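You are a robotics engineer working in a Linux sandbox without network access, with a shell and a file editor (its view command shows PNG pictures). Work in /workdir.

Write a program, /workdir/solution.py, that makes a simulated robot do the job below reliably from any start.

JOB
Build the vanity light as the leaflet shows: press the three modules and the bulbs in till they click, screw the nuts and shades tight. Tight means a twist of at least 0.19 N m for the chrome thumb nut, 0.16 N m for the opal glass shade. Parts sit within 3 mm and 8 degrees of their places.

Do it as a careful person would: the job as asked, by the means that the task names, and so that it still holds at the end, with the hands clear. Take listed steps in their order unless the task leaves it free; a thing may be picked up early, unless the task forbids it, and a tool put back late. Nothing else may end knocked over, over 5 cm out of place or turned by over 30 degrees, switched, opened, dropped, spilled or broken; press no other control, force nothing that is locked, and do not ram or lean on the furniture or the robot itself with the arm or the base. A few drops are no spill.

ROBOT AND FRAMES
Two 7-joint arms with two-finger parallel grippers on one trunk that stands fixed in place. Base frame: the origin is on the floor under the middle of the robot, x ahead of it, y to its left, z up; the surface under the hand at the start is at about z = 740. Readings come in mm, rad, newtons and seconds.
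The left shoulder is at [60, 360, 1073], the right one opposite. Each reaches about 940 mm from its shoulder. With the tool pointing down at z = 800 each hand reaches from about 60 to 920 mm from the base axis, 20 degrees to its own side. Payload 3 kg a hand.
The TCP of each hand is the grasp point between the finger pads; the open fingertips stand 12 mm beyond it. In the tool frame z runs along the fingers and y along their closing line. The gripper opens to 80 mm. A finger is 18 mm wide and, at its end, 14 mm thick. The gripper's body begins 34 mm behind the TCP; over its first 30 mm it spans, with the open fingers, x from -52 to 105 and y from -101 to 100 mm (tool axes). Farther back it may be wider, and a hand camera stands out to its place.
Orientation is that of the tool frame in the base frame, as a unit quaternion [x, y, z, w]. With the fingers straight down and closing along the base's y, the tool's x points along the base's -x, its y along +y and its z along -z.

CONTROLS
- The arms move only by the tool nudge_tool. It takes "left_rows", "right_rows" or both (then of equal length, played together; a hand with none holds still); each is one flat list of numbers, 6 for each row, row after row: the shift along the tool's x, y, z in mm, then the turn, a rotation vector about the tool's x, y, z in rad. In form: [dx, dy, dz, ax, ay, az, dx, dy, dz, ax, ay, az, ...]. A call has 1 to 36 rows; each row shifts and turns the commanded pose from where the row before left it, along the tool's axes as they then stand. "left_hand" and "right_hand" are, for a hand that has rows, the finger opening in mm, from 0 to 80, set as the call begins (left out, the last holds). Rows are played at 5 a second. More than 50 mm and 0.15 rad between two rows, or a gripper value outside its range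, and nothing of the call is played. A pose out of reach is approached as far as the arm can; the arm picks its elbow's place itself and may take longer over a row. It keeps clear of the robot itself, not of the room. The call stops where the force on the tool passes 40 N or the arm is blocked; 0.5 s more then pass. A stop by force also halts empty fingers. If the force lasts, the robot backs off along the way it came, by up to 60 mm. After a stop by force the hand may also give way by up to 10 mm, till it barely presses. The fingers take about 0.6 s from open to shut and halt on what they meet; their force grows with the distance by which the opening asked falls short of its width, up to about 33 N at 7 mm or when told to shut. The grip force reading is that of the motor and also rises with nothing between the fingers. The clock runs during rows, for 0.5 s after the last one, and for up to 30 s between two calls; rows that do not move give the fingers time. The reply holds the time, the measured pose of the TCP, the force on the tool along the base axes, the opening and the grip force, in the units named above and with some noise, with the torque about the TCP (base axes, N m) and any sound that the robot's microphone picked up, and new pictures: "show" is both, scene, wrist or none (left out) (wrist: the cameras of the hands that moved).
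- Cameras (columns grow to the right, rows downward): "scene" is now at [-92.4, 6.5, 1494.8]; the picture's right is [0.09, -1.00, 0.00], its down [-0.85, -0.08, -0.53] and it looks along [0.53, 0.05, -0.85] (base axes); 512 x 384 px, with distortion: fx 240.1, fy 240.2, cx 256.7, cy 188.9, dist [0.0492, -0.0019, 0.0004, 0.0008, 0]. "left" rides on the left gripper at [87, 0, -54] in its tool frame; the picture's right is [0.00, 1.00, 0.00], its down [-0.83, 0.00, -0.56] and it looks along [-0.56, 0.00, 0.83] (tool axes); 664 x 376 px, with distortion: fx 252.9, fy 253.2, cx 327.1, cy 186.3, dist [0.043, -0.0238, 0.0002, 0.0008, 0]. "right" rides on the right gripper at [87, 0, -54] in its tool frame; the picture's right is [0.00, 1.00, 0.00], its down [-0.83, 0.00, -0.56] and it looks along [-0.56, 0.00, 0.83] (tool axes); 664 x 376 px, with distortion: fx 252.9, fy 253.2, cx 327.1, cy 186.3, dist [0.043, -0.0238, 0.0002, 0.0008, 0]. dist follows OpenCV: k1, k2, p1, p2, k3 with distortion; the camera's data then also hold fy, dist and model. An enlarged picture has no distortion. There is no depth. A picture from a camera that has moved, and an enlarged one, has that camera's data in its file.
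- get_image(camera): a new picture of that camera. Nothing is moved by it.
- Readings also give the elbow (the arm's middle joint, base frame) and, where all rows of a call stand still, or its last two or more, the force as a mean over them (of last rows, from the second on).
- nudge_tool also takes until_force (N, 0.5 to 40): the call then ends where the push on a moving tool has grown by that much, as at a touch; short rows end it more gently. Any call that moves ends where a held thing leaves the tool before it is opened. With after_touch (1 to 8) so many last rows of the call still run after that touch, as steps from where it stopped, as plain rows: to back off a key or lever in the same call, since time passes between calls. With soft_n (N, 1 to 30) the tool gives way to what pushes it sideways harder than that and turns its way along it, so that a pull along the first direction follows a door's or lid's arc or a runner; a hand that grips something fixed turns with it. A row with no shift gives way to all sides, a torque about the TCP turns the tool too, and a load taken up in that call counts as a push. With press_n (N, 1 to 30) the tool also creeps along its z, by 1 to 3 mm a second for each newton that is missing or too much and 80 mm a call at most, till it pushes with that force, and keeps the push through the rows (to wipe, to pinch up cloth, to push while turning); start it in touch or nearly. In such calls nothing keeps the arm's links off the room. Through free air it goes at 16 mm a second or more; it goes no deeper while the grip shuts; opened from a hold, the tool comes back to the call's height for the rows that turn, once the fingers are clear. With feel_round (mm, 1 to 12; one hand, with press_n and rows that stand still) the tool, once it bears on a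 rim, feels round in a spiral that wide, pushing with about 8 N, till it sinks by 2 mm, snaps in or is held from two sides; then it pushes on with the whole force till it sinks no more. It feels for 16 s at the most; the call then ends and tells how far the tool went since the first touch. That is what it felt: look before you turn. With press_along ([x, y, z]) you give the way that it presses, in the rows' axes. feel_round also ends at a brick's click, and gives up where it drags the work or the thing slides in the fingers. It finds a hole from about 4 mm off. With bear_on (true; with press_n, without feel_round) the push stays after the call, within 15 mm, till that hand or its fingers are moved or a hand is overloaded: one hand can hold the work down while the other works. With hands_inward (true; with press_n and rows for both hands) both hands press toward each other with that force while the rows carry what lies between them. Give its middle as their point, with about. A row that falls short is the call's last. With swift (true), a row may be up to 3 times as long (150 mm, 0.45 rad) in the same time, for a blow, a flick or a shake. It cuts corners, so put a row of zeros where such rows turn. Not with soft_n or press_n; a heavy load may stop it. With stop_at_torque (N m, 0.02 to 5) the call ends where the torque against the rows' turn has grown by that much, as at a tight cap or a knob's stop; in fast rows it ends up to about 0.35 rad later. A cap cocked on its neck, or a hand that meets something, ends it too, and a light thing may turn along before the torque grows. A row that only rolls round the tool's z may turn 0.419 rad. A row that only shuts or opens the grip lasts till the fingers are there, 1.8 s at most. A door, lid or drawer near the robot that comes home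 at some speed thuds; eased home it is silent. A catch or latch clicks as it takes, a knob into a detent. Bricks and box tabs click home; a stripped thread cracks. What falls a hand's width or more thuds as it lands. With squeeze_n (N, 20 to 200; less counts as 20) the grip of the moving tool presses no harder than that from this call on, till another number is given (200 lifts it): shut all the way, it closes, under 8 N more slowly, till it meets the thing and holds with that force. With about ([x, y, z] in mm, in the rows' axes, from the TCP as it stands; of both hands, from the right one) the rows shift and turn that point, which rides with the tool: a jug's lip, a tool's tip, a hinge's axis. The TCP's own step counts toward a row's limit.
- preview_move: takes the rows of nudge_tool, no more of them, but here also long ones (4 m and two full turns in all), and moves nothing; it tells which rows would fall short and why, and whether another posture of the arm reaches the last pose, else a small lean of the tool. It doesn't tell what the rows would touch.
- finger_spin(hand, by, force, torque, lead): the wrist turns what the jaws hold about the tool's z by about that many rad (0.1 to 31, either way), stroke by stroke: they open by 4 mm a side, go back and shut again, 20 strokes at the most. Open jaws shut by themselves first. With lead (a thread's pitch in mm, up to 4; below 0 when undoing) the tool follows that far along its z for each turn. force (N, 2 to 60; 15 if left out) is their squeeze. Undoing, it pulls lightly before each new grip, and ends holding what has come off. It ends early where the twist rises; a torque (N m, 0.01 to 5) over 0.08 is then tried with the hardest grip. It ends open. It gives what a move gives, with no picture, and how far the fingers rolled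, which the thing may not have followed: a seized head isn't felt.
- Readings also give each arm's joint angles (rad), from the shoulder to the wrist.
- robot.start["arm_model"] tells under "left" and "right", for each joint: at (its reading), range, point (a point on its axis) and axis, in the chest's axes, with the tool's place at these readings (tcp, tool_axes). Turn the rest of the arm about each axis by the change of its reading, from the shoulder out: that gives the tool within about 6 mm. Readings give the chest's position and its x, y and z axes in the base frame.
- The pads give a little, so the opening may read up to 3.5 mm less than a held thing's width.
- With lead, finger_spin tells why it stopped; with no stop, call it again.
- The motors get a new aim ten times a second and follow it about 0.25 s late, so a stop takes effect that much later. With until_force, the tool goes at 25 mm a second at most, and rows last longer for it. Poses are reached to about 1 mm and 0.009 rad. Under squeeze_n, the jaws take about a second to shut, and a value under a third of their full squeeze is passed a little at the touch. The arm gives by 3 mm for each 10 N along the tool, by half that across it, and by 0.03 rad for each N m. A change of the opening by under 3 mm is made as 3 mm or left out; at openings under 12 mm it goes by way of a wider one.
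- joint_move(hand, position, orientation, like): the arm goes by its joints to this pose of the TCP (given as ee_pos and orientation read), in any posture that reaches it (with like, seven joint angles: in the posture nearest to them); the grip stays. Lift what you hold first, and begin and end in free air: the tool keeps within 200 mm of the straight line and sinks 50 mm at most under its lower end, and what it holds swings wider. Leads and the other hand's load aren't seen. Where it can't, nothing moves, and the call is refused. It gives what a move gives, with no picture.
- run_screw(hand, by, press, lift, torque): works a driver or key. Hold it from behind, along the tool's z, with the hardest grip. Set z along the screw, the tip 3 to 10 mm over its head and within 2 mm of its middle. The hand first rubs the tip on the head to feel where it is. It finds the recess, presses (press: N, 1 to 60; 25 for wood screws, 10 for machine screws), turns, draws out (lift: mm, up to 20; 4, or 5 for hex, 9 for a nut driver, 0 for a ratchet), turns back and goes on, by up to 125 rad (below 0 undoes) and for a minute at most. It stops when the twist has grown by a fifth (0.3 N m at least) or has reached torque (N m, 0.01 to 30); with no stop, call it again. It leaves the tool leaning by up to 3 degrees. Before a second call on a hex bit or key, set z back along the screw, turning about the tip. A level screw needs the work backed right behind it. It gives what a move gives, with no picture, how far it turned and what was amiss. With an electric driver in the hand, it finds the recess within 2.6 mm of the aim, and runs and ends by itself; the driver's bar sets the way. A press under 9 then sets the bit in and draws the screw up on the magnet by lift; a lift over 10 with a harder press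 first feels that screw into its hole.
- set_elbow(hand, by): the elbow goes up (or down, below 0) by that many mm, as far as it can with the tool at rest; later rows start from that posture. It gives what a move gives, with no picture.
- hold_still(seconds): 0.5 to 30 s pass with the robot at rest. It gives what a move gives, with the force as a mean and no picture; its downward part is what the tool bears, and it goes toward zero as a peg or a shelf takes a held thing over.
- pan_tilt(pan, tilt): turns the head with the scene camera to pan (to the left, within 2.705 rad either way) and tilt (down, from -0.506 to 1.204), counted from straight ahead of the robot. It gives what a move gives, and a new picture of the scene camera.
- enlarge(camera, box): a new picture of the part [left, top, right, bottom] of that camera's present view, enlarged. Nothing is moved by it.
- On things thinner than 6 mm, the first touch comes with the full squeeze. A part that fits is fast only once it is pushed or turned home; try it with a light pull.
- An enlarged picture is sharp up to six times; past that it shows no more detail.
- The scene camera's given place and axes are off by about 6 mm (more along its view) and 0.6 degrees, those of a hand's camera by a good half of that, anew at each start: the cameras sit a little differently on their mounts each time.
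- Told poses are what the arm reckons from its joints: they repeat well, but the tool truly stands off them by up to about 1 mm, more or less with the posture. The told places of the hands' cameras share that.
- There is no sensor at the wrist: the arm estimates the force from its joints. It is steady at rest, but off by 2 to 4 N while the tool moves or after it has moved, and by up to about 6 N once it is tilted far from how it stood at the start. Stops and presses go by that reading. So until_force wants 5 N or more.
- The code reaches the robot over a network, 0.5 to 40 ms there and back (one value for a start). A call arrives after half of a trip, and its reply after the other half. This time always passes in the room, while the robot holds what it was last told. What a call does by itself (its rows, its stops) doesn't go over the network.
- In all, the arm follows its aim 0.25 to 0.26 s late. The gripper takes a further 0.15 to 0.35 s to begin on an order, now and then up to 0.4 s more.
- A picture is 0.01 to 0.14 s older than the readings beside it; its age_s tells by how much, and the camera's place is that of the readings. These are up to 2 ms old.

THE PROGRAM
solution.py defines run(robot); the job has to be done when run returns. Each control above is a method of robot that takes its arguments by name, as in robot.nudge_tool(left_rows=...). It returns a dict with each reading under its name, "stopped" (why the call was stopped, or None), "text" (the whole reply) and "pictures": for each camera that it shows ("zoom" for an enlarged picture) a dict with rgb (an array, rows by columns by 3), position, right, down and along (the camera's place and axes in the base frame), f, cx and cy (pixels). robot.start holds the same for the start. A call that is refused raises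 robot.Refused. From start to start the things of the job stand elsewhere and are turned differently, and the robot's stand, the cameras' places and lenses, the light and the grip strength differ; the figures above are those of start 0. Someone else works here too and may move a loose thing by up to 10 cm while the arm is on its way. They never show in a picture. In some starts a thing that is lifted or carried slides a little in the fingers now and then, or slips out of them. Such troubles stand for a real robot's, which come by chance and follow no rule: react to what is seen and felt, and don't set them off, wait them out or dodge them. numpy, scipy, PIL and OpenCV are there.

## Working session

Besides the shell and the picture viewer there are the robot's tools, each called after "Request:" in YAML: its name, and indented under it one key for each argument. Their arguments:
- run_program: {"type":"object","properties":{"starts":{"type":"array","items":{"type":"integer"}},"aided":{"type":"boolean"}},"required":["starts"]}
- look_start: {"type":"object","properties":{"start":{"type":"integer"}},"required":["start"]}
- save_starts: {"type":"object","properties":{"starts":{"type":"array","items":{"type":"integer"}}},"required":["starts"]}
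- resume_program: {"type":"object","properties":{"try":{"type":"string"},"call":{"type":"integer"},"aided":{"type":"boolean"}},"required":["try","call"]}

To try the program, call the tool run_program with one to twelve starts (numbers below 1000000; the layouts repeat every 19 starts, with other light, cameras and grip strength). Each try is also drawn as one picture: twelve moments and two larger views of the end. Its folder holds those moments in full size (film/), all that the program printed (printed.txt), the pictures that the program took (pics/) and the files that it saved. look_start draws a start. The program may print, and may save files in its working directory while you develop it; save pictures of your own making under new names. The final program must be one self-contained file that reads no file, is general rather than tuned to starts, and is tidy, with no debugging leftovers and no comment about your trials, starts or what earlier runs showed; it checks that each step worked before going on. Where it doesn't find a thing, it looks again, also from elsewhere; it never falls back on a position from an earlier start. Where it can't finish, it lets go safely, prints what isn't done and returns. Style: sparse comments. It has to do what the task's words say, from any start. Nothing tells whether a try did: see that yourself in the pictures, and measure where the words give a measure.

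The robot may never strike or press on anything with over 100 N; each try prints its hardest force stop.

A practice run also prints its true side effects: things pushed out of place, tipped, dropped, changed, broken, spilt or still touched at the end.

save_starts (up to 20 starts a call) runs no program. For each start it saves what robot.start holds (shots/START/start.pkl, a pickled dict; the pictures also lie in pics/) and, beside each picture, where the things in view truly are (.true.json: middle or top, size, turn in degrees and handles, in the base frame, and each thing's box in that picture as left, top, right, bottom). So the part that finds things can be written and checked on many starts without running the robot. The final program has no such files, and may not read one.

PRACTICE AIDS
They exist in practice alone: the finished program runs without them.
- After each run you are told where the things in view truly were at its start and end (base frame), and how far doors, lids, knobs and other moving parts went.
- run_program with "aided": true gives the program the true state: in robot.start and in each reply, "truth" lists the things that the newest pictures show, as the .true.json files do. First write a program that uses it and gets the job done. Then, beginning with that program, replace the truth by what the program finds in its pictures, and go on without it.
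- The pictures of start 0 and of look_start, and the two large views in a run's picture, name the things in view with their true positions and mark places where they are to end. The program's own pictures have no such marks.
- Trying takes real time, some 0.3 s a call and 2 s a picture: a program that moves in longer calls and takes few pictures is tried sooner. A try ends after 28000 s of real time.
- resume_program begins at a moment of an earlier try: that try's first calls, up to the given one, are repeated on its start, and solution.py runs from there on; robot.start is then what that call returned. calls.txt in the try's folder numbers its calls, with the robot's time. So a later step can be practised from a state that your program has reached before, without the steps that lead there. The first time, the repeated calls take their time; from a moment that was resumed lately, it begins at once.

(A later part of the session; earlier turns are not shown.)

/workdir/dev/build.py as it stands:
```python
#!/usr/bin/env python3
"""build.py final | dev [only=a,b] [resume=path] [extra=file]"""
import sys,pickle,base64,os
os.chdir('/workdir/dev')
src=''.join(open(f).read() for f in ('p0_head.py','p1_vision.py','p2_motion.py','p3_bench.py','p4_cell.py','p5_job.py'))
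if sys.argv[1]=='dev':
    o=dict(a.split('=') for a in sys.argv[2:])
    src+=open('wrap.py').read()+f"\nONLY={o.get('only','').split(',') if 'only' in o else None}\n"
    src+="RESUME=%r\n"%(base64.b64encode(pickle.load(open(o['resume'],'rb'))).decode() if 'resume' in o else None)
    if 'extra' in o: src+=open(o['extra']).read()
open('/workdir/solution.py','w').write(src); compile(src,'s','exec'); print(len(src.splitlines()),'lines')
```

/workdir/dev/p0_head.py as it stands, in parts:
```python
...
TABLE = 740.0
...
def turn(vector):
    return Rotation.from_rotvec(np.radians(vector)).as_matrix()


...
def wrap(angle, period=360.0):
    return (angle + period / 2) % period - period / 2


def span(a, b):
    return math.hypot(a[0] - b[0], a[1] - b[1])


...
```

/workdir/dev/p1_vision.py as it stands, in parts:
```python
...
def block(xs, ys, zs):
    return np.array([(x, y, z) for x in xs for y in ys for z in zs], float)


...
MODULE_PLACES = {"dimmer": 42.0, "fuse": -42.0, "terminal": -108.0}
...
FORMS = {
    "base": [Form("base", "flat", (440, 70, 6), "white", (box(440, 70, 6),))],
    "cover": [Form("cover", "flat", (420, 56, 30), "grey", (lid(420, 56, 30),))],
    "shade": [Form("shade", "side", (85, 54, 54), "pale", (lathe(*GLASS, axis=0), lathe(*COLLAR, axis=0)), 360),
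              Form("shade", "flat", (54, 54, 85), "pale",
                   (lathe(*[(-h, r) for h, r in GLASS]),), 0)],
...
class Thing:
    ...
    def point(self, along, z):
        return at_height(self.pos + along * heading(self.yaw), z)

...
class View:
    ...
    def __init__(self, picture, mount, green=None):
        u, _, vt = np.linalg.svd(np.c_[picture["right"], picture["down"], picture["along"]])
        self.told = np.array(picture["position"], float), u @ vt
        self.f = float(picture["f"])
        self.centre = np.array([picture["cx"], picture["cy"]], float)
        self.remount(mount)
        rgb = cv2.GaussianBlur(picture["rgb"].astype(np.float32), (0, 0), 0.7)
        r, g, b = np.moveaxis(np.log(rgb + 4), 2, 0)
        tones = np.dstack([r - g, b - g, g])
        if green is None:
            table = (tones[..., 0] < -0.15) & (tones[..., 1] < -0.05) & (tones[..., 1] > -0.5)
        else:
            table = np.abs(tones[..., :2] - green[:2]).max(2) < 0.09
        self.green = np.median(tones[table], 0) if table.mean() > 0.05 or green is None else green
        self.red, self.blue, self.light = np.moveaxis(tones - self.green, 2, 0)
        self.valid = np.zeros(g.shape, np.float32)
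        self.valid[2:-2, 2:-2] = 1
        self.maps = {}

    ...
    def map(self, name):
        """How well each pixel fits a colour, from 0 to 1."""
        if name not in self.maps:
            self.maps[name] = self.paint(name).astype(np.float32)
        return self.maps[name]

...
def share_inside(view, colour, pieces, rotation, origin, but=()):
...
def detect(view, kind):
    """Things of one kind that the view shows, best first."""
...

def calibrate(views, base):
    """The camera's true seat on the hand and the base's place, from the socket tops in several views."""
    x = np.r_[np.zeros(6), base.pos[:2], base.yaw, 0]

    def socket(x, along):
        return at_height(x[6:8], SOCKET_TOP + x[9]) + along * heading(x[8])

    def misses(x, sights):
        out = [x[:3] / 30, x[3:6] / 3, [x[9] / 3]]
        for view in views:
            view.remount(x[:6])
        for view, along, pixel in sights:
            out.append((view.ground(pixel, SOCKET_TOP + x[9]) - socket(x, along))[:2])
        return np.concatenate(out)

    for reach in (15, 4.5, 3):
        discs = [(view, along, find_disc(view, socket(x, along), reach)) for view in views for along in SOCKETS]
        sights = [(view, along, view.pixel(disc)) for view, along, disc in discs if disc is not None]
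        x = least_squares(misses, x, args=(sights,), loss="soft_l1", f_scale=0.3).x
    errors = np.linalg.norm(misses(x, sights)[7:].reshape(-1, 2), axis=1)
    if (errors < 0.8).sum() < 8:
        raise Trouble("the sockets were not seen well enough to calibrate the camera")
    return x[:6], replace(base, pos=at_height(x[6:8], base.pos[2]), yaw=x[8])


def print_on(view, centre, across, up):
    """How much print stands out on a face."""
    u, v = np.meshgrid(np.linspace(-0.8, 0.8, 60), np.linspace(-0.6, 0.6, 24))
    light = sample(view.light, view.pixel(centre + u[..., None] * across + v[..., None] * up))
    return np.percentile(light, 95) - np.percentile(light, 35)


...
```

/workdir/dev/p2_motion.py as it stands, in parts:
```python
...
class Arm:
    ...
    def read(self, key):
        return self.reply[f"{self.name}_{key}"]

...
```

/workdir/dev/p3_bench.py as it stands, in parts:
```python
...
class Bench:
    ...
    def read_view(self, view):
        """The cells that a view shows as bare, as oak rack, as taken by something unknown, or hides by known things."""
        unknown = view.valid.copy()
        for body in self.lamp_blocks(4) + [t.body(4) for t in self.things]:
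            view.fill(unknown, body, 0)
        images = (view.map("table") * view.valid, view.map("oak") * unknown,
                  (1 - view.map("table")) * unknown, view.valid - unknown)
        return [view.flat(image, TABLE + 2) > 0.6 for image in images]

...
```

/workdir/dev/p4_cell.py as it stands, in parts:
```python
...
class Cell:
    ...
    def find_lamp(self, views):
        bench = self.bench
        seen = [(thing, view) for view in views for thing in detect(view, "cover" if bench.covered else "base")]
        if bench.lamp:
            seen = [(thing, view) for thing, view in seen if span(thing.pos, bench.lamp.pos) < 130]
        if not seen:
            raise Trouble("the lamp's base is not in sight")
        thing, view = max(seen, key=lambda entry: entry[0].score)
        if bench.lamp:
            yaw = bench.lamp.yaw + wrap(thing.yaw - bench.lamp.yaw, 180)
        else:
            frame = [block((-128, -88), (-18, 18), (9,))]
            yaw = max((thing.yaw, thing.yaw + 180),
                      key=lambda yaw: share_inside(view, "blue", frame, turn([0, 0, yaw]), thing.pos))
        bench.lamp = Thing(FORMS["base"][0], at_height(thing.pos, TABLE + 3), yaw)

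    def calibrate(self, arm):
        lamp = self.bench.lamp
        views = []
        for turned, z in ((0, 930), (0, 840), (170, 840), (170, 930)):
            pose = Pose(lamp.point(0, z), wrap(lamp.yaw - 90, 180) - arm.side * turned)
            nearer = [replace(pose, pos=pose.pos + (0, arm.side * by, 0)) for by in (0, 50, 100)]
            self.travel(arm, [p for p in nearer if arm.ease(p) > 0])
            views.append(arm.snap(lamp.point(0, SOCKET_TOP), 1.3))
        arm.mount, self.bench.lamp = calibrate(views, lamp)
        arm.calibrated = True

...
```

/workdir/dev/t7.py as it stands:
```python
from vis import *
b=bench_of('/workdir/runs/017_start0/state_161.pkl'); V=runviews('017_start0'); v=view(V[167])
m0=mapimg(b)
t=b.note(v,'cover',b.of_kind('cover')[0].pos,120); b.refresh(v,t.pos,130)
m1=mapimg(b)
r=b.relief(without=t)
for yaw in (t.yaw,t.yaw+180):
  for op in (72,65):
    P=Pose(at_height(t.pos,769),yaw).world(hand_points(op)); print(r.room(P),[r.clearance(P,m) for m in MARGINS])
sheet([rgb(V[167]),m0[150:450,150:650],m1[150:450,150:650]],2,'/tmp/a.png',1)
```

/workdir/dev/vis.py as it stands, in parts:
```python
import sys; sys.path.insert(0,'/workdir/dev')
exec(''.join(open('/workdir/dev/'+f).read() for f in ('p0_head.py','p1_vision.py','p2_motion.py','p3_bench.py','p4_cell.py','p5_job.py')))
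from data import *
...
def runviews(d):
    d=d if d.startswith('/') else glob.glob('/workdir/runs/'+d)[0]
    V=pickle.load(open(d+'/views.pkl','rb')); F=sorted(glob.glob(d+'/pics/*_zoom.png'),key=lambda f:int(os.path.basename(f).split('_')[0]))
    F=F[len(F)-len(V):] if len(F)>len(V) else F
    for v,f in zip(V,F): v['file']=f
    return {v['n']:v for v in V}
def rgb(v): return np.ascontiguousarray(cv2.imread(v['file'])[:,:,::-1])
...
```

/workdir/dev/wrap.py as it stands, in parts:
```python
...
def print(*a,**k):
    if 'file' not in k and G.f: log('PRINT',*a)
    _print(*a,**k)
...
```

View /tmp/a.png

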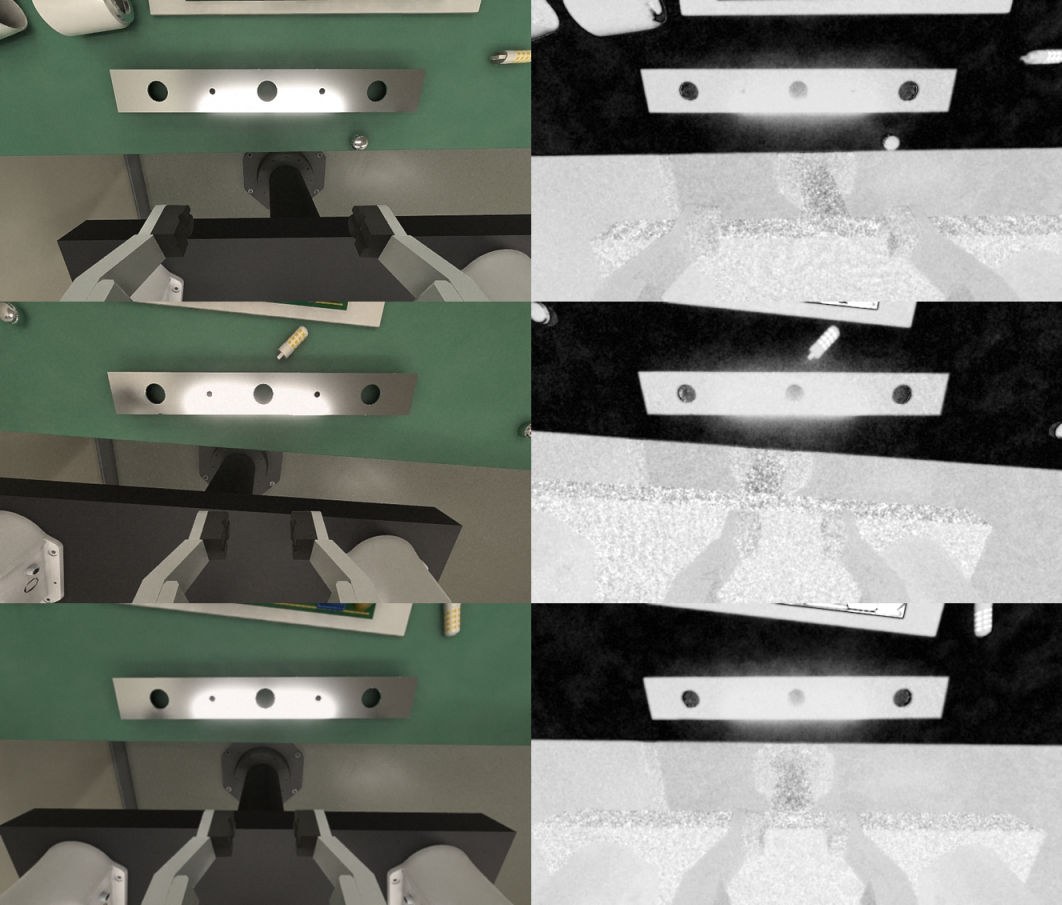

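```bash
cd /workdir/dev; python3 - <<'EOF'
import re
def sub(f,a,b):
    s=open(f).read(); assert s.count(a)==1,(f,a,s.count(a)); open(f,'w').write(s.replace(a,b))
sub('p1_vision.py',"""        self.valid = np.zeros(g.shape, np.float32)
""","""        self.glaring = np.float32(rgb.min(2) > 235)
        self.valid = np.zeros(g.shape, np.float32)
""")
sub('p3_bench.py',"""        images = (view.map("table")""","""        unknown *= cv2.GaussianBlur(view.glaring * (1 - unknown), (0, 0), 16) < 0.02
        images = (view.map("table")""")
sub('p4_cell.py',"""        thing, view = max(seen, key=lambda entry: entry[0].score)
        if bench.lamp:
            yaw = bench.lamp.yaw + wrap(thing.yaw - bench.lamp.yaw, 180)
        else:
            frame = [block((-128, -88), (-18, 18), (9,))]
            yaw = max((thing.yaw, thing.yaw + 180),
                      key=lambda yaw: share_inside(view, "blue", frame, turn([0, 0, yaw]), thing.pos))
""","""        thing = max(seen, key=lambda thing: thing.score)
        yaw = bench.lamp.yaw + wrap(thing.yaw - bench.lamp.yaw, 180) if bench.lamp else thing.yaw
""")
sub('p4_cell.py',"""        seen = [(thing, view) for view in views for thing in detect(view, "cover" if bench.covered else "base")]
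        if bench.lamp:
            seen = [(thing, view) for thing, view in seen if span(thing.pos, bench.lamp.pos) < 130]
""","""        seen = [thing for view in views for thing in detect(view, "cover" if bench.covered else "base")]
        if bench.lamp:
            seen = [thing for thing in seen if span(thing.pos, bench.lamp.pos) < 130]
""")
sub('p4_cell.py',"""        arm.mount, self.bench.lamp = calibrate(views, lamp)
""","""        arm.mount, lamp = calibrate(views, lamp)
        self.bench.lamp = max(lamp, replace(lamp, yaw=wrap(lamp.yaw + 180)), key=partial(red_frame, views))
""")
sub('p1_vision.py',"""def print_on(""",'''def red_frame(views, base):
    """How much red the views show where the fuse's frame would be."""
    frame = [block((-20, 20), (-11, 11), (0,))]
    return sum(share_inside(view, "red", frame, turn([0, 0, base.yaw]), base.point(MODULE_PLACES["fuse"], TABLE + 12))
               for view in views)


def print_on(''')
sub('p5_job.py',"tries=4","tries=6")
EOF
cat > t8.py <<'EOF'
from vis import *
for d in ('017_start0','017_start1','017_start2','017_start3'):
    V=runviews(d); c=[v for v in V.values() if 'calibrate' in v['tag']]
    for g in (c[:4],c[4:8]):
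        vs=[view(v) for v in g]; l=Thing(FORMS['base'][0],*g[0]['lamp']); m,l=calibrate(vs,l)
        print(d,round(l.yaw),round(red_frame(vs,l),3),round(red_frame(vs,replace(l,yaw=l.yaw+180)),3))
EOF
python3 t8.py; python3 t7.py; ./build.py dev
```

```text
017_start0 89 1.66 0.0
017_start0 89 1.615 0.0
017_start1 89 1.612 0.0
017_start1 89 1.597 0.0
017_start2 265 0.0 1.631
017_start2 265 0.0 1.62
017_start3 85 1.665 0.0
017_start3 85 1.698 0.0
16 [17.0, 17.0, 17.0, 17.0, 17.0, 0.0]
16 [17.0, 17.0, 17.0, 17.0, 17.0, 0.0]
16 [17.0, 17.0, 17.0, 17.0, 17.0, 0.0]
16 [17.0, 17.0, 17.0, 17.0, 17.0, 0.0]
1553 lines
```

Request:
run_program:
  starts: [0,1,2]
  aided: true

```text
start 0: the program ran to its end; ended at 861 s after 1186 calls; force stops 0; side effects: lb bulb is still touched; picture: runs/018_start0/film.png
truly, at the start (base frame, mm): lamp base middle [560.0, 26.0, 768.0], turned -91.0 degrees; chrome cover middle [426.0, 91.0, 755.0], turned -91.0 degrees; black seal ring middle [641.0, 132.0, 753.0], turned -91.0 degrees; black seal ring middle [640.0, 58.0, 753.0], turned -91.0 degrees; black seal ring middle [638.0, -16.0, 753.0], turned -91.0 degrees; black dimmer module middle [442.0, -165.0, 750.0], turned -95.0 degrees; red fuse carrier middle [394.0, -324.0, 748.0], turned -104.0 degrees; blue terminal block middle [538.0, -276.0, 749.0], turned 62.0 degrees; chrome thumb nut middle [347.0, -54.0, 748.0], turned 173.0 degrees; chrome thumb nut middle [720.0, 184.0, 748.0], turned 110.0 degrees; capsule bulb middle [466.0, -254.0, 748.0], turned -89.0 degrees; capsule bulb middle [670.0, -326.0, 748.0], turned 73.0 degrees; capsule bulb middle [665.0, -155.0, 748.0], turned -144.0 degrees; opal glass shade middle [719.0, 265.0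, 767.0], turned 107.0 degrees; opal glass shade middle [521.0, 462.0, 767.0], turned 107.0 degrees; opal glass shade middle [531.0, 311.0, 767.0], turned -83.0 degrees
truly, at the end (base frame, mm): lamp base middle [558.0, 27.0, 768.0], turned -91.0 degrees; chrome cover middle [558.0, 27.0, 761.0], turned -91.0 degrees; black seal ring middle [560.0, 176.0, 780.0], turned -90.0 degrees; black seal ring middle [556.0, -123.0, 780.0], turned -112.0 degrees; black seal ring middle [558.0, 27.0, 780.0], turned -99.0 degrees; chrome thumb nut middle [557.0, -48.0, 784.0], turned 157.0 degrees; chrome thumb nut middle [559.0, 102.0, 784.0], turned 171.0 degrees; capsule bulb middle [591.0, -63.0, 910.0], turned 0.0 degrees; capsule bulb middle [670.0, -326.0, 748.0], turned 73.0 degrees; capsule bulb middle [665.0, -155.0, 748.0], turned -144.0 degrees; opal glass shade middle [719.0, 265.0, 767.0], turned 107.0 degrees; opal glass shade middle [521.0, 462.0, 767.0], turned 107.0 degrees; opal glass shade middle [531.0, 311.0, 767.0], turned -83.0 degrees; oak seal rest middle [641.0, 53.0, 744.0], turned -91.0 degrees; leaflet middle [841.0, -84.0, 873.0], turned -96.0 degrees; oak bulb rack middle [605.0, -285.0, 748.0], turned -90.0 degrees
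the terminal has been moved; trying again
the fingers did not close on the ring; trying again
the left arm has no way to its goal; trying again
the left arm has no way to its goal; trying again
the left arm has no way to its goal; trying again
the left arm has no way to its goal; trying again
the left arm has no way to its goal; trying again
the left arm has no way to its goal; trying again
the left arm has no way to its goal; trying again
the left arm has no way to its goal; trying again
the left arm has no way to its goal; trying again
the left arm has no way to its goal; trying again
the left arm has no way to its goal; trying again
the left arm has no way to its goal; trying again
not fitted: bulb, bulb, bulb, shade, shade, shade

start 1: the program ran to its end; ended at 1016 s after 511 calls; force stops 0; side effects: none; picture: runs/018_start1/film.png
truly, at the start (base frame, mm): lamp base middle [508.0, -33.0, 768.0], turned -91.0 degrees; chrome cover middle [371.0, -100.0, 755.0], turned -86.0 degrees; black seal ring middle [632.0, 48.0, 753.0], turned -88.0 degrees; black seal ring middle [634.0, -26.0, 753.0], turned -88.0 degrees; black seal ring middle [637.0, -100.0, 753.0], turned -88.0 degrees; black dimmer module middle [712.0, -383.0, 750.0], turned -91.0 degrees; red fuse carrier middle [622.0, -403.0, 748.0], turned 118.0 degrees; blue terminal block middle [470.0, -288.0, 749.0], turned -52.0 degrees; chrome thumb nut middle [349.0, -529.0, 748.0], turned 56.0 degrees; chrome thumb nut middle [447.0, 246.0, 748.0], turned 70.0 degrees; capsule bulb middle [600.0, -305.0, 751.0], turned -34.0 degrees; capsule bulb middle [513.0, -521.0, 748.0], turned -114.0 degrees; capsule bulb middle [440.0, -134.0, 748.0], turned -41.0 degrees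; opal glass shade middle [404.0, 345.0, 767.0], turned 53.0 degrees; opal glass shade middle [616.0, 163.0, 767.0], turned -64.0 degrees; opal glass shade middle [612.0, 293.0, 767.0], turned 163.0 degrees
truly, at the end (base frame, mm): lamp base middle [507.0, -34.0, 768.0], turned -91.0 degrees; chrome cover middle [506.0, -35.0, 761.0], turned -91.0 degrees; black seal ring middle [504.0, -185.0, 780.0], turned -46.0 degrees; black seal ring middle [509.0, 116.0, 780.0], turned -92.0 degrees; black seal ring middle [507.0, -34.0, 780.0], turned -62.0 degrees; chrome thumb nut middle [505.0, -109.0, 784.0], turned 45.0 degrees; chrome thumb nut middle [508.0, 41.0, 784.0], turned -32.0 degrees; capsule bulb middle [507.0, -34.0, 815.0], turned -90.0 degrees; capsule bulb middle [504.0, -184.0, 815.0], turned -89.0 degrees; capsule bulb middle [440.0, -134.0, 748.0], turned -41.0 degrees; opal glass shade middle [404.0, 345.0, 767.0], turned 53.0 degrees; opal glass shade middle [616.0, 163.0, 767.0], turned -64.0 degrees; opal glass shade middle [612.0, 293.0, 767.0], turned 163.0 degrees; oak bulb rack middle [555.0, -385.0, 748.0], turned -90.0 degrees
there is no room to grip the bulb; trying again
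there is no room to grip the bulb; trying again
there is no room to grip the bulb; trying again
there is no room to grip the bulb; trying again
there is no room to grip the bulb; trying again
there is no room to grip the bulb; trying again
there is no room to grip the bulb; trying again
not fitted: bulb, shade, shade, shade

start 2: the program ran to its end; ended at 460 s after 405 calls; force stops 0; side effects: lb rack was pushed out of place; picture: runs/018_start2/film.png
truly, at the start (base frame, mm): lamp base middle [656.0, 48.0, 768.0], turned -95.0 degrees; chrome cover middle [534.0, 77.0, 755.0], turned -95.0 degrees; black seal ring middle [760.0, 122.0, 753.0], turned -86.0 degrees; black seal ring middle [765.0, 48.0, 753.0], turned -86.0 degrees; black seal ring middle [770.0, -26.0, 753.0], turned -86.0 degrees; black dimmer module middle [523.0, -197.0, 750.0], turned -179.0 degrees; red fuse carrier middle [496.0, -361.0, 748.0], turned -51.0 degrees; blue terminal block middle [817.0, -277.0, 749.0], turned -111.0 degrees; chrome thumb nut middle [793.0, -168.0, 748.0], turned 68.0 degrees; chrome thumb nut middle [590.0, 355.0, 748.0], turned 157.0 degrees; capsule bulb middle [439.0, -125.0, 748.0], turned -107.0 degrees; capsule bulb middle [588.0, -251.0, 748.0], turned -96.0 degrees; capsule bulb middle [444.0, -180.0, 748.0], turned 54.0 degrees; opal glass shade middle [688.0, 354.0, 767.0], turned -12.0 degrees; opal glass shade middle [507.0, 380.0, 767.0], turned 153.0 degrees; opal glass shade middle [845.0, 381.0, 767.0], turned -19.0 degrees
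truly, at the end (base frame, mm): lamp base middle [559.0, -322.0, 768.0], turned -95.0 degrees; chrome cover middle [531.0, 76.0, 755.0], turned -96.0 degrees; black seal ring middle [760.0, 122.0, 753.0], turned -86.0 degrees; black seal ring middle [765.0, 48.0, 753.0], turned -86.0 degrees; black seal ring middle [770.0, -26.0, 753.0], turned -86.0 degrees; black dimmer module middle [562.0, -280.0, 758.0], turned -95.0 degrees; red fuse carrier middle [551.0, -355.0, 764.0], turned 88.0 degrees; blue terminal block middle [817.0, -277.0, 749.0], turned -111.0 degrees; chrome thumb nut middle [793.0, -168.0, 748.0], turned 68.0 degrees; chrome thumb nut middle [590.0, 355.0, 748.0], turned 157.0 degrees; capsule bulb middle [439.0, -125.0, 748.0], turned -107.0 degrees; capsule bulb middle [610.0, -251.0, 748.0], turned -13.0 degrees; capsule bulb middle [444.0, -180.0, 748.0], turned 54.0 degrees; opal glass shade middle [688.0, 354.0, 767.0], turned -12.0 degrees; opal glass shade middle [507.0, 380.0, 767.0], turned 153.0 degrees; opal glass shade middle [845.0, 381.0, 767.0], turned -19.0 degrees
the fuse did not click; trying again
the lamp's base is not in sight; trying again
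the lamp's base is not in sight; trying again
the lamp's base is not in sight; trying again
the lamp's base is not in sight; trying again
the lamp's base is not in sight; trying again
not fitted: fuse, terminal, cover, nut, nut, ring, ring, ring, bulb, bulb, bulb, shade, shade, shade
```

```bash
cd /workdir/runs; grep -v "  \. " 018_start2/log.txt | cut -c1-200 | head -40; grep -n "" 018_start2/log.txt | sed -n '/touch.*fuse/,+32p' | cut -c1-230
```

```text
[0 t0] ===== fit_module('dimmer',) cpu 0
[34 t35] mount right [-1.5 -3.3  3.3 -0.  -0.3 -0.2] [655.   48.7 743. ] 84.67592879263817
[48 t52] mount left [1.8 2.4 0.8 0.1 0.1 0. ] [654.2  48.2 743. ] 85.25079705967757
[48 t52] survey cov[533  76]0.89; sha[840 383]0.76; sha[505 379]0.75; sha[685 354]0.71; bul[ 440 -125]0.70; bul[ 584 -251]0.64; bul[ 444 -180]0.54; rin[759 120]0.84; rin[764  47]0.78; rin[769 -23]0.71
[53 t75] print_on 0.93
[53 t75] sight right dimmer flat [ 522.8 -196.5  750. ] yaw 0.7 sc 0.85 err [-0.2  0.5  0. ] -0.3
[54 t75] plan right [ 522.8 -196.5  764. ] y1 t0 open 46 room 16 ease 216 -> None
[62 t84] picked dimmer gap 29.3 offset [-0.4 -0.  13.5]
[66 t87]   inhand dimmer err [ 0.8  0.9 -0. ] tilt 1 yaw -0.5
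[66 t87] lamp [654.6  48.9] 84.69 true ([656.0, 48.0, 768.0], -95.0)
[73 t98] touch right dimmer off [ 0.8 -0.5  3.5] dyaw 0.12 yaw 85
[74 t105] feel [-0.9, -1.1, -2.3] stopped in row 4 (right hand): it sank and bears again, or is held from two sides; the commanded pose is now the measured one []
[79 t110] press True [658.2  89.1 771.2] ['snap']
[81 t114] ===== fit_module('fuse',) cpu 22
[88 t119] print_on 1.21
[88 t119] sight right fuse side [ 495.5 -360.3  748. ] yaw 128.8 sc 0.98 err [-0.5  0.7  0. ] -0.2
[90 t119] plan right [ 495.5 -360.3  760. ] y-51 t0 open 36 room 10 ease 163 -> [ 550. -350.  760.] y-51 t0
[98 t129] picked fuse gap 19.1 offset [ 0.5 -0.  11.4]
[109 t141] print_on 1.23
[109 t141] sight right fuse side [ 549.8 -349.1  748. ] yaw 128.8 sc 0.99 err [-0.2  0.9  0. ] -0.2
[111 t141] plan right [ 547.5 -350.9  756.5] y39 t25 open 50 room 10 ease 171 -> [ 557.3 -348.9  757. ] y9 t-49
[118 t149] picked fuse gap 33.2 offset [1.1 0.  9.4]
[128 t162] print_on 0.99
[128 t162] sight right fuse flat [ 556.  -348.9  750. ] yaw 98.2 sc 0.99 err [-0.   0.1  0. ] -0.8
[129 t162] plan right [ 556.  -348.9  764. ] y-82 t0 open 32 room 16 ease 93 -> None
[136 t170] picked fuse gap 15.2 offset [ 0.5 -0.  14.3]
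[140 t174]   inhand fuse err [0.7 0.4 0.3] tilt 1 yaw -0.4
[140 t174] lamp [654.3  48.5] 84.71 true ([655.0, 48.0, 768.0], -95.0)
[147 t186] touch right fuse off [ 0.6 -1.1 -0.5] dyaw 0.02 yaw 85
[156 t195] press False [651.    6.7 770.6] []
[157 t199] feel [-0.1, -0.1, 0.0] stopped in row 4 (right hand): it sank and bears again, or is held from two sides; the commanded pose is now the measured one []
[166 t208] press False [651.4   6.9 769.7] []
[166 t208] PRINT the fuse did not click; trying again
[179 t226] sight right NONE
[197 t241] sight right NONE
[203 t246] sight right NONE
[221 t261] sight right NONE
[243 t280] PRINT the lamp's base is not in sight; trying again
[261 t303] sight right NONE
[283 t322] PRINT the lamp's base is not in sight; trying again
110:[147 t186] touch right fuse off [ 0.6 -1.1 -0.5] dyaw 0.02 yaw 85
111:[148 t186]   . r nudge_ [651.0, 6.1, 771.8] F [0.7, -4.6, 1.4] g 15.2 31.0   
112:[149 t188]   . r nudge_ [651.0, 6.1, 771.8] F [-2.6, -7.0, 9.3] g 15.2 31.0   
113:[150 t189]   . r nudge_ [651.0, 6.2, 771.8] F [-5.1, -8.9, 15.4] g 15.2 31.3   
114:[151 t190]   . r nudge_ [651.0, 6.2, 771.8] F [-7.4, -10.6, 20.5] g 15.2 31.5   
115:[152 t190]   . r nudge_ [651.0, 6.2, 771.7] F [-9.5, -11.0, 25.4] g 15.2 30.8   
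116:[153 t191]   . r nudge_ [651.1, 6.2, 771.7] F [-9.0, -12.5, 27.6] g 15.2 31.0   
117:[154 t192]   . r nudge_ [651.1, 6.2, 771.6] F [-10.6, -11.5, 31.8] g 15.2 31.0   
118:[155 t193]   . r nudge_ [651.0, 6.7, 770.7] F [-10.8, -11.7, 35.8] g 15.2 31.5   
119:[156 t195]   . r nudge_ [651.0, 6.7, 770.6] F [-0.5, -3.1, 11.5] g 15.2 30.8   
120:[156 t195] press False [651.    6.7 770.6] []
121:[157 t199]   . r nudge_ [650.9, 6.6, 770.6] F [1.7, -1.7, 0.2] g 15.2 31.1 {'press_n': 10, 'feel_round': 4}  or is held from two sides; the commanded pose is now the measured one {'the right tool went since the first touch': [
122:[157 t199] feel [-0.1, -0.1, 0.0] stopped in row 4 (right hand): it sank and bears again, or is held from two sides; the commanded pose is now the measured one []
123:[158 t200]   . r nudge_ [650.9, 6.6, 770.6] F [-1.5, -3.5, 6.8] g 15.2 31.4   
124:[159 t201]   . r nudge_ [650.9, 6.7, 770.6] F [-3.3, -4.8, 10.9] g 15.2 31.0   
125:[160 t202]   . r nudge_ [650.9, 6.7, 770.6] F [-3.3, -6.5, 14.0] g 15.2 31.3   
126:[161 t203]   . r nudge_ [650.9, 6.7, 770.6] F [-6.9, -8.9, 20.9] g 15.2 30.3   
127:[162 t204]   . r nudge_ [651.0, 6.7, 770.5] F [-8.7, -9.3, 24.5] g 15.2 30.9   
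128:[163 t205]   . r nudge_ [651.1, 6.7, 770.5] F [-11.5, -10.9, 30.5] g 15.2 30.5   
129:[164 t206]   . r nudge_ [651.1, 6.7, 770.5] F [-9.2, -8.8, 31.3] g 15.2 31.1   
130:[165 t207]   . r nudge_ [651.4, 6.9, 769.7] F [-11.2, -10.9, 35.7] g 15.2 31.0   
131:[166 t208]   . r nudge_ [651.4, 6.9, 769.7] F [-0.7, -3.5, 11.0] g 15.2 30.7   
132:[166 t208] press False [651.4   6.9 769.7] []
133:[166 t208] PRINT the fuse did not click; trying again
134:[168 t210]   . r nudge_ [650.3, 5.4, 834.5] F [-0.1, -1.5, -16.0] g 15.2 31.2   
135:[169 t212]   . r nudge_ [549.2, -349.3, 841.4] F [-0.6, -1.9, -2.6] g 15.2 31.1   {'heard': 'pop'}
136:[170 t214]   . r nudge_ [549.7, -350.5, 778.4] F [0.2, -4.5, -0.1] g 15.2 30.8   
137:[171 t215]   . r nudge_ [549.6, -350.5, 778.4] F [0.8, -1.2, 1.3] g 15.2 31.1 {'until_force': 7.0} ommanded pose now lies on the row's line, as far along as the tool got 
138:[172 t216]   . r nudge_ [549.4, -349.4, 778.5] F [1.2, 0.4, 0.8] g 29.3 0.0 {'right_hand': 29.2}  
139:[173 t218]   . r nudge_ [549.5, -348.9, 818.3] F [0.4, -1.5, -1.1] g 29.3 0.0   
140:[175 t223]   . r nudge_ [559.4, -414.7, 862.7] F [1.7, 1.3, -1.0] g 29.3 0.0   
141:[178 t226]   . r nudge_ [615.8, -349.7, 1051.9] F [1.5, 0.7, -2.6] g 29.3 0.0   
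142:[179 t226] sight right NONE
```

```bash
cd /workdir/runs; sed -n '103,109p' 018_start2/log.txt | cut -c1-260; grep -v "  \. " 018_start1/log.txt | sed -n '/fit_cover/,$p' | cut -c1-170 | sed 's/stopped in row . (.* hand): //; s/; the commanded pose.*one//' | awk 'NR<=112'
```

```text
[140 t174] lamp [654.3  48.5] 84.71 true ([655.0, 48.0, 768.0], -95.0)
[142 t178]   . r nudge_ [649.5, 6.7, 839.0] F [1.1, -2.3, -1.3] g 15.2 30.6   
[143 t179]   . r nudge_ [650.7, 6.9, 835.4] F [0.3, -1.9, -0.7] g 15.2 30.6   
[144 t182]   . r nudge_ [650.5, 7.0, 787.3] F [1.0, -2.1, -0.7] g 15.2 30.7 {'until_force': 7.0}  
[145 t183]   . r nudge_ [651.0, 7.3, 783.6] F [0.0, -1.1, 0.4] g 15.2 31.3 {'until_force': 7.0}  
[146 t184]   . r nudge_ [649.9, 7.3, 780.0] F [0.9, -1.8, 1.8] g 15.2 31.1 {'until_force': 7.0}  
[147 t186]   . r nudge_ [651.0, 6.1, 771.8] F [4.0, -0.5, -3.6] g 15.2 31.1 {'until_force': 7.0} ommanded pose now lies on the row's line, as far along as the tool got {'heard': 'snap'}
[187 t265] ===== fit_cover cpu 26
[191 t269] sight right cover flat [371.  -99.7 755. ] yaw 94.1 sc 0.68 err [0.  0.3 0. ] 0.1
[192 t269] plan right [371.  -99.7 769. ] y94 t0 open 72 room 4 ease 132 -> None
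[195 t276] lamp [507.7 -34.8] 89.1 true ([508.0, -34.0, 768.0], -91.0)
[203 t287] picked cover gap 55.8 offset [-0.3  0.  13.8]
[211 t299] touch right cover off [-0.   0.2  0.4] dyaw 0.01 yaw 89
[214 t302] press False [507.7 -34.9 775.1] []
[216 t305] ===== fit_nut(-75.0,) cpu 27
[220 t310] sight right nut flat [ 349.1 -529.1  748. ] yaw -5.1 sc 0.97 err [ 0.1 -0.1  0. ] 0.0
[221 t310] plan right [ 349.1 -529.1  754. ] y-5 t0 open 42 room 24 ease 71 -> None
[228 t317] picked nut gap 25.4 offset [ 0.5 -0.   5.7]
[232 t322]   inhand nut err [-0.1  0.4 -0.2] tilt 0 yaw 60.8
[232 t322] lamp [507.4 -34.8] 89.09 true ([508.0, -34.0, 768.0], -91.0)
[239 t330] touch right nut off [0.3 0.2 6. ] dyaw -0.12 yaw -1
[240 t392] spin (17.628, False) [ 506.8 -108.5  792.6] None None
[241 t453] spin (15.708, False) [ 506.1 -109.9  790.7] None None
[242 t500] spin (6.929, True) [ 505.8 -109.4  790.3] the twist at the wrist rose to the torque asked for None
[247 t507] probe 1.1
[247 t507] ===== fit_nut(75.0,) cpu 28
[252 t514] sight left nut flat [447.5 244.9 748. ] yaw -2.1 sc 0.97 err [ 0.5 -1.1  0. ] 0.0
[253 t514] plan left [447.5 244.9 754. ] y88 t0 open 42 room 10 ease 29 -> None
[261 t523] picked nut gap 24.6 offset [-0.1  0.   6.1]
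[265 t527]   inhand nut err [ 1.  -0.7  0.6] tilt 0 yaw -17.1
[265 t527] lamp [506.7 -35.7] 88.63 true ([507.0, -34.0, 768.0], -91.0)
[272 t534] touch left nut off [-0.   0.  14.1] dyaw -0.47 yaw -1
[273 t538] feel [-2.0, 1.2, -8.0] it sank and bears again, or is held from two sides []
[274 t602] spin (19.373, False) [507.3  40.5 794.2] None None
[275 t664] spin (15.708, False) [507.2  40.2 792.3] None None
[276 t701] spin (4.119, True) [507.5  41.1 791.6] the twist at the wrist rose to the torque asked for None
[281 t708] probe 0.6
[281 t708] ===== fit_ring(-150.0,) cpu 28
[284 t710] sight left ring flat [632.7  46.1 753. ] yaw 3.8 sc 0.92 err [ 0.7 -1.9  0. ] 0.0
[285 t710] plan left [632.7  46.1 762.5] y-41 t0 open 60 room 6 ease 133 -> None
[293 t721] picked ring gap 41.3 offset [0.6 0.  9.5]
[297 t724]   inhand ring err [-0.4 -0.7 -0.6] tilt 0 yaw -46.6
[297 t724] lamp [506.9 -35.5] 88.71 true ([507.0, -34.0, 768.0], -91.0)
[304 t733] touch left ring off [0.1 0.5 1.5] dyaw 0.03 yaw -1
[310 t743] probe 0.0
[310 t743] ===== fit_ring(0.0,) cpu 29
[315 t754] sight right ring flat [ 636.1 -101.   753. ] yaw 1.1 sc 0.91 err [ 0.1 -1.   0. ] 0.0
[316 t754] plan right [ 636.1 -101.   766.3] y-29 t0 open 60 room 4 ease 155 -> None
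[324 t769] picked ring gap 41.3 offset [-0.2 -0.  13. ]
[328 t772]   inhand ring err [ 0.3  0.2 -0.5] tilt 0 yaw -59.7
[328 t772] lamp [506.3 -34.6] 88.97 true ([507.0, -34.0, 768.0], -91.0)
[335 t781] touch right ring off [ 0.4 -0.2 -1. ] dyaw -0.11 yaw -1
[341 t790] probe 0.2
[341 t790] ===== fit_ring(150.0,) cpu 29
[344 t795] sight right ring flat [634.2 -26.6 753. ] yaw 2.7 sc 0.94 err [ 0.2 -0.6  0. ] 0.0
[345 t795] plan right [634.2 -26.6 762.5] y3 t0 open 60 room 6 ease 123 -> None
[353 t807] picked ring gap 41.7 offset [ 0.2 -0.  10.1]
[357 t810]   inhand ring err [ 0.   0.1 -0.7] tilt 1 yaw 89.1
[357 t810] lamp [506.2 -34.7] 88.96 true ([507.0, -34.0, 768.0], -91.0)
[364 t819] touch right ring off [0.1 0.  0.1] dyaw 0.12 yaw -1
[370 t828] probe 0.0
[370 t828] ===== fit_bulb(-150.0,) cpu 30
[373 t832] sight right bulb side [ 511.9 -521.4  748.3] yaw 66.1 sc 0.87 err [-1.1 -0.4  0.3] 0.1
[374 t832] plan right [ 515.2 -514.1  754.1] y-114 t0 open 32.6 room 24 ease 57 -> None
[381 t840] picked bulb gap 16.0 offset [-7.6 -0.   6.2]
[385 t848]   inhand bulb err [ 0.2 -0.7 -0.2] tilt 127 yaw 1.0
[385 t848] measure_bulb [-7.3  0.   6.1] 3.54 2.77 0.94
[399 t873]   inhand bulb err [ 0.2 -0.9  1.2] tilt 2 yaw -0.9
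[399 t873] lamp [507.1 -35.4] 88.71 true ([507.0, -34.0, 768.0], -91.0)
[406 t882] touch left bulb off [ 0.3  0.3 -0.3] dyaw 0.19 yaw -89
[412 t888] press True [ 503.8 -184.9  833.4] ['snap']
[414 t892] ===== fit_bulb(0.0,) cpu 31
[420 t900] sight right bulb side [ 439.8 -135.1  748.3] yaw 139.0 sc 0.89 err [-0.2 -1.1  0.3] 0.0
[420 t900] PRINT there is no room to grip the bulb; trying again
[425 t909] sight right bulb side [ 600.1 -305.2  748.3] yaw 21.8 sc 0.58 err [ 0.1 -0.2 -2.7] 55.8
[427 t909] plan right [ 600.1 -305.2  754.1] y22 t0 open 32.6 room 10 ease 239 -> [ 430.  -320.   754.1] y-8 t0
[435 t920] picked bulb gap 15.2 offset [0.3 0.  5.5]
[446 t936] sight right bulb side [ 428.7 -320.   748.3] yaw -8.7 sc 0.77 err [-0.3 -1.   0.3] -82.7
[447 t936] plan right [ 436.6 -321.2  754.1] y171 t0 open 32.6 room 24 ease 111 -> None
[454 t945] picked bulb gap 16.0 offset [-7.9 -0.   5.9]
[458 t949]   inhand bulb err [-0.6  0.1  0.5] tilt 127 yaw 9.0
[458 t949] measure_bulb [-7.   0.   4.7] -3.09 6.9 0.97
[473 t975]   inhand bulb err [-1.3 -0.9  1.2] tilt 5 yaw -5.4
[473 t975] lamp [506.5 -35.6] 88.69 true ([507.0, -34.0, 768.0], -91.0)
[480 t986] touch left bulb off [ 0.   0.2 -0.1] dyaw -0.1 yaw -84
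[486 t992] press True [506.6 -37.2 833.3] ['snap']
[488 t995] ===== fit_bulb(150.0,) cpu 32
[494 t1004] sight right bulb side [ 440.  -135.1  748.3] yaw 139.0 sc 0.88 err [ 0.  -1.1  0.3] 0.0
[494 t1004] PRINT there is no room to grip the bulb; trying again
[497 t1006] sight right bulb side [ 439.9 -135.   748.3] yaw 139.0 sc 0.88 err [-0.1 -1.   0.3] 0.0
[497 t1006] PRINT there is no room to grip the bulb; trying again
[500 t1007] sight right bulb side [ 440.  -135.1  748.3] yaw 139.0 sc 0.89 err [ 0.  -1.1  0.3] 0.0
[500 t1007] PRINT there is no room to grip the bulb; trying again
[503 t1009] sight right bulb side [ 439.9 -135.   748.3] yaw 139.0 sc 0.88 err [-0.1 -1.   0.3] -0.0
[503 t1009] PRINT there is no room to grip the bulb; trying again
[506 t1010] sight right bulb side [ 439.8 -135.1  748.3] yaw 139.0 sc 0.89 err [-0.2 -1.1  0.3] -0.0
[506 t1010] PRINT there is no room to grip the bulb; trying again
[509 t1011] sight right bulb side [ 439.8 -135.1  748.3] yaw 139.0 sc 0.88 err [-0.2 -1.1  0.3] -0.0
[509 t1011] PRINT there is no room to grip the bulb; trying again
[509 t1011] ===== <lambda> cpu 35
[511 t1016] PRINT not fitted: bulb, shade, shade, shade
[511 t1016] END cpu 35
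```

```bash
cd /workdir/runs; grep -v "  \. " 018_start0/log.txt | sed -n '/fit_cover/,$p' | cut -c1-170 | sed 's/stopped in row . (.* hand): //; s/; the commanded pose.*one//' | grep -v "^\[[0-9]* t[0-9]*\] \(plan\|lamp\)" | awk 'NR<=56'; sed -n '/measure_bulb/,+8p' 018_start0/log.txt | cut -c1-250; grep -B12 "did not close" 018_start0/log.txt | cut -c1-200 | head -14
```

```text
[177 t216] ===== fit_cover cpu 26
[183 t226] sight left cover flat [427.4  90.1 755. ] yaw 88.9 sc 0.70 err [ 1.4 -0.9  0. ] -0.1
[195 t243] picked cover gap 55.8 offset [-0.2 -0.  14. ]
[203 t255] touch left cover off [-0.4 -0.5  0.2] dyaw -0.29 yaw -91
[206 t258] press False [560.6  25.6 775.2] []
[208 t261] ===== fit_nut(-75.0,) cpu 27
[214 t269] sight right nut flat [346.4 -53.4 748. ] yaw -0.0 sc 0.62 err [-0.6  0.6  0. ] 0.0
[222 t277] picked nut gap 24.8 offset [-0.2  0.   5.7]
[226 t280]   inhand nut err [ 0.7 -0.   0.3] tilt 0 yaw -7.3
[233 t288] touch right nut off [-0.4 -0.   6.1] dyaw -0.35 yaw -1
[234 t350] spin (17.453, False) [558.4 -49.  793. ] None None
[235 t412] spin (15.708, False) [558.3 -49.2 791.2] None None
[236 t449] spin (5.131, True) [558.4 -49.1 790.7] the twist at the wrist rose to the torque asked for None
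[241 t457] probe 1.0
[241 t457] ===== fit_nut(75.0,) cpu 28
[246 t466] sight left nut flat [720.9 183.3 748. ] yaw 1.2 sc 0.98 err [ 0.9 -0.7  0. ] 0.0
[255 t476] picked nut gap 25.1 offset [0.2 0.  6. ]
[259 t480]   inhand nut err [-2.2  1.4 -0.2] tilt 0 yaw 4.5
[266 t488] touch left nut off [-0.2  0.6  5.9] dyaw 0.1 yaw -1
[267 t552] spin (20.246, False) [560.  102.5 792.1] None None
[268 t613] spin (15.533, False) [560.1 102.  789.6] None None
[269 t662] spin (4.922, True) [559.  101.8 789.2] the twist at the wrist rose to the torque asked for None
[274 t669] probe 1.2
[274 t669] ===== fit_ring(-150.0,) cpu 29
[277 t671] sight left ring flat [641.3 131.7 753. ] yaw -0.6 sc 0.85 err [ 0.3 -0.3  0. ] 0.0
[286 t681] PRINT the fingers did not close on the ring; trying again
[290 t690] sight left ring flat [640.7  56.3 753. ] yaw 5.9 sc 0.93 err [ 0.7 -0.7  0. ] 0.0
[299 t705] picked ring gap 40.9 offset [ 0.5 -0.   9.8]
[303 t708]   inhand ring err [-0.3  0.9 -0.7] tilt 1 yaw 68.7
[310 t716] touch left ring off [ 0.2  0.  10.7] dyaw -0.04 yaw -1
[316 t726] probe 0.5
[316 t726] ===== fit_ring(0.0,) cpu 30
[321 t734] sight right ring flat [638.5 -18.5 753. ] yaw 6.3 sc 0.94 err [-0.5 -0.5  0. ] 0.0
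[330 t746] picked ring gap 41.5 offset [ 0.3 -0.   9.3]
[334 t748]   inhand ring err [ 0.3 -0.6 -1.1] tilt 0 yaw 82.7
[341 t758] touch right ring off [-0.4  0.2  1. ] dyaw -0.38 yaw -1
[347 t767] probe 0.3
[347 t767] ===== fit_ring(150.0,) cpu 30
[352 t774] sight left ring flat [642.4 131.1 753. ] yaw -1.4 sc 0.84 err [0.4 0.1 0. ] 0.0
[361 t784] picked ring gap 41.2 offset [-0.1  0.   9.1]
[365 t787]   inhand ring err [-0.8  0.7 -1.3] tilt 0 yaw -89.1
[372 t796] touch left ring off [-0.4  0.1  1.3] dyaw -0.12 yaw -1
[378 t805] probe 0.6
[378 t805] ===== fit_bulb(-150.0,) cpu 31
[383 t811] sight right bulb side [ 466.2 -254.6  748.3] yaw 90.9 sc 0.82 err [ 0.2 -0.6  0.3] -0.1
[391 t819] picked bulb gap 15.8 offset [-7.8 -0.   6.1]
[395 t825]   inhand bulb err [-0.4  0.1  0.1] tilt 126 yaw -1.0
[395 t825] measure_bulb [-8.3  0.   6.3] 0.7 -47.33 0.71
[409 t852]   inhand bulb err [-0.8  0.5 -0.7] tilt 1 yaw 1.3
[427 t852] PRINT the left arm has no way to its goal; trying again
[496 t852] PRINT the left arm has no way to its goal; trying again
[565 t852] PRINT the left arm has no way to its goal; trying again
[634 t852] PRINT the left arm has no way to its goal; trying again
[703 t852] PRINT the left arm has no way to its goal; trying again
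[772 t852] PRINT the left arm has no way to its goal; trying again
[772 t852] ===== <lambda> cpu 34
[395 t825] measure_bulb [-8.3  0.   6.3] 0.7 -47.33 0.71
[396 t828]   . r nudge_ [407.8, 12.9, 850.7] F [-0.7, -0.3, 0.2] g 15.5 33.1   
[398 t832]   . l nudge_ [408.3, 101.7, 926.8] F [-1.5, -1.0, 0.5] g 33.5 0.1 {'left_hand': 34.0}  
[399 t835]   . l nudge_ [408.2, 57.7, 886.4] F [-1.9, -0.6, 1.4] g 33.5 0.0 {'until_force': 7.0}  
[400 t837]   . l nudge_ [408.3, 42.8, 870.4] F [-1.6, -0.8, 1.3] g 33.5 0.1 {'until_force': 7.0}  
[401 t838]   . l nudge_ [406.8, 36.7, 865.3] F [-1.3, -1.7, 2.3] g 33.5 0.0 {'until_force': 7.0}  
[402 t839]   . l nudge_ [407.7, 36.8, 865.3] F [1.0, -1.9, 2.3] g 14.3 32.3 {'left_hand': 0.0}  
[403 t841]   . r nudge_ [407.0, 13.0, 850.6] F [-0.3, -1.6, 0.9] g 33.5 0.0 {'right_hand': 34.0}  
[404 t843]   . r nudge_ [408.4, -64.9, 928.2] F [0.1, -1.0, -1.3] g 33.5 0.0   
[274 t669]   . l nudge_ [561.7, 100.5, 840.7] F [-0.2, 0.9, -0.1] g 0.0 26.0   
[274 t669] probe 1.2
[274 t669] ===== fit_ring(-150.0,) cpu 29
[276 t671]   . l nudge_ [642.3, 197.3, 864.5] F [-0.6, -1.6, -0.4] g 0.0 26.1   
[277 t671] sight left ring flat [641.3 131.7 753. ] yaw -0.6 sc 0.85 err [ 0.3 -0.3  0. ] 0.0
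[278 t671] plan left [641.3 131.7 762.5] y29 t0 open 60 room 6 ease 162 -> None
[280 t674]   . l nudge_ [641.6, 131.4, 807.4] F [-1.2, -0.4, 0.2] g 59.8 0.2 {'left_hand': 60.0}  
[281 t675]   . l nudge_ [641.8, 132.4, 791.1] F [-2.2, 0.3, 0.5] g 59.8 0.0   
[283 t677]   . l nudge_ [641.0, 131.6, 770.5] F [-2.5, -0.3, 0.0] g 59.8 0.0 {'until_force': 7.0}  
[284 t678]   . l nudge_ [641.3, 132.1, 761.7] F [-1.8, 0.1, -0.5] g 59.8 0.0 {'until_force': 7.0}  
[285 t680]   . l nudge_ [641.3, 132.2, 762.0] F [-1.9, 0.2, 0.0] g 40.0 1.4 {'left_hand': 41.5}  
[286 t681]   . l nudge_ [641.3, 132.2, 762.0] F [-1.8, 0.1, -0.7] g 59.8 0.1 {'left_hand': 60.0}  
[286 t681] PRINT the fingers did not close on the ring; trying again
```

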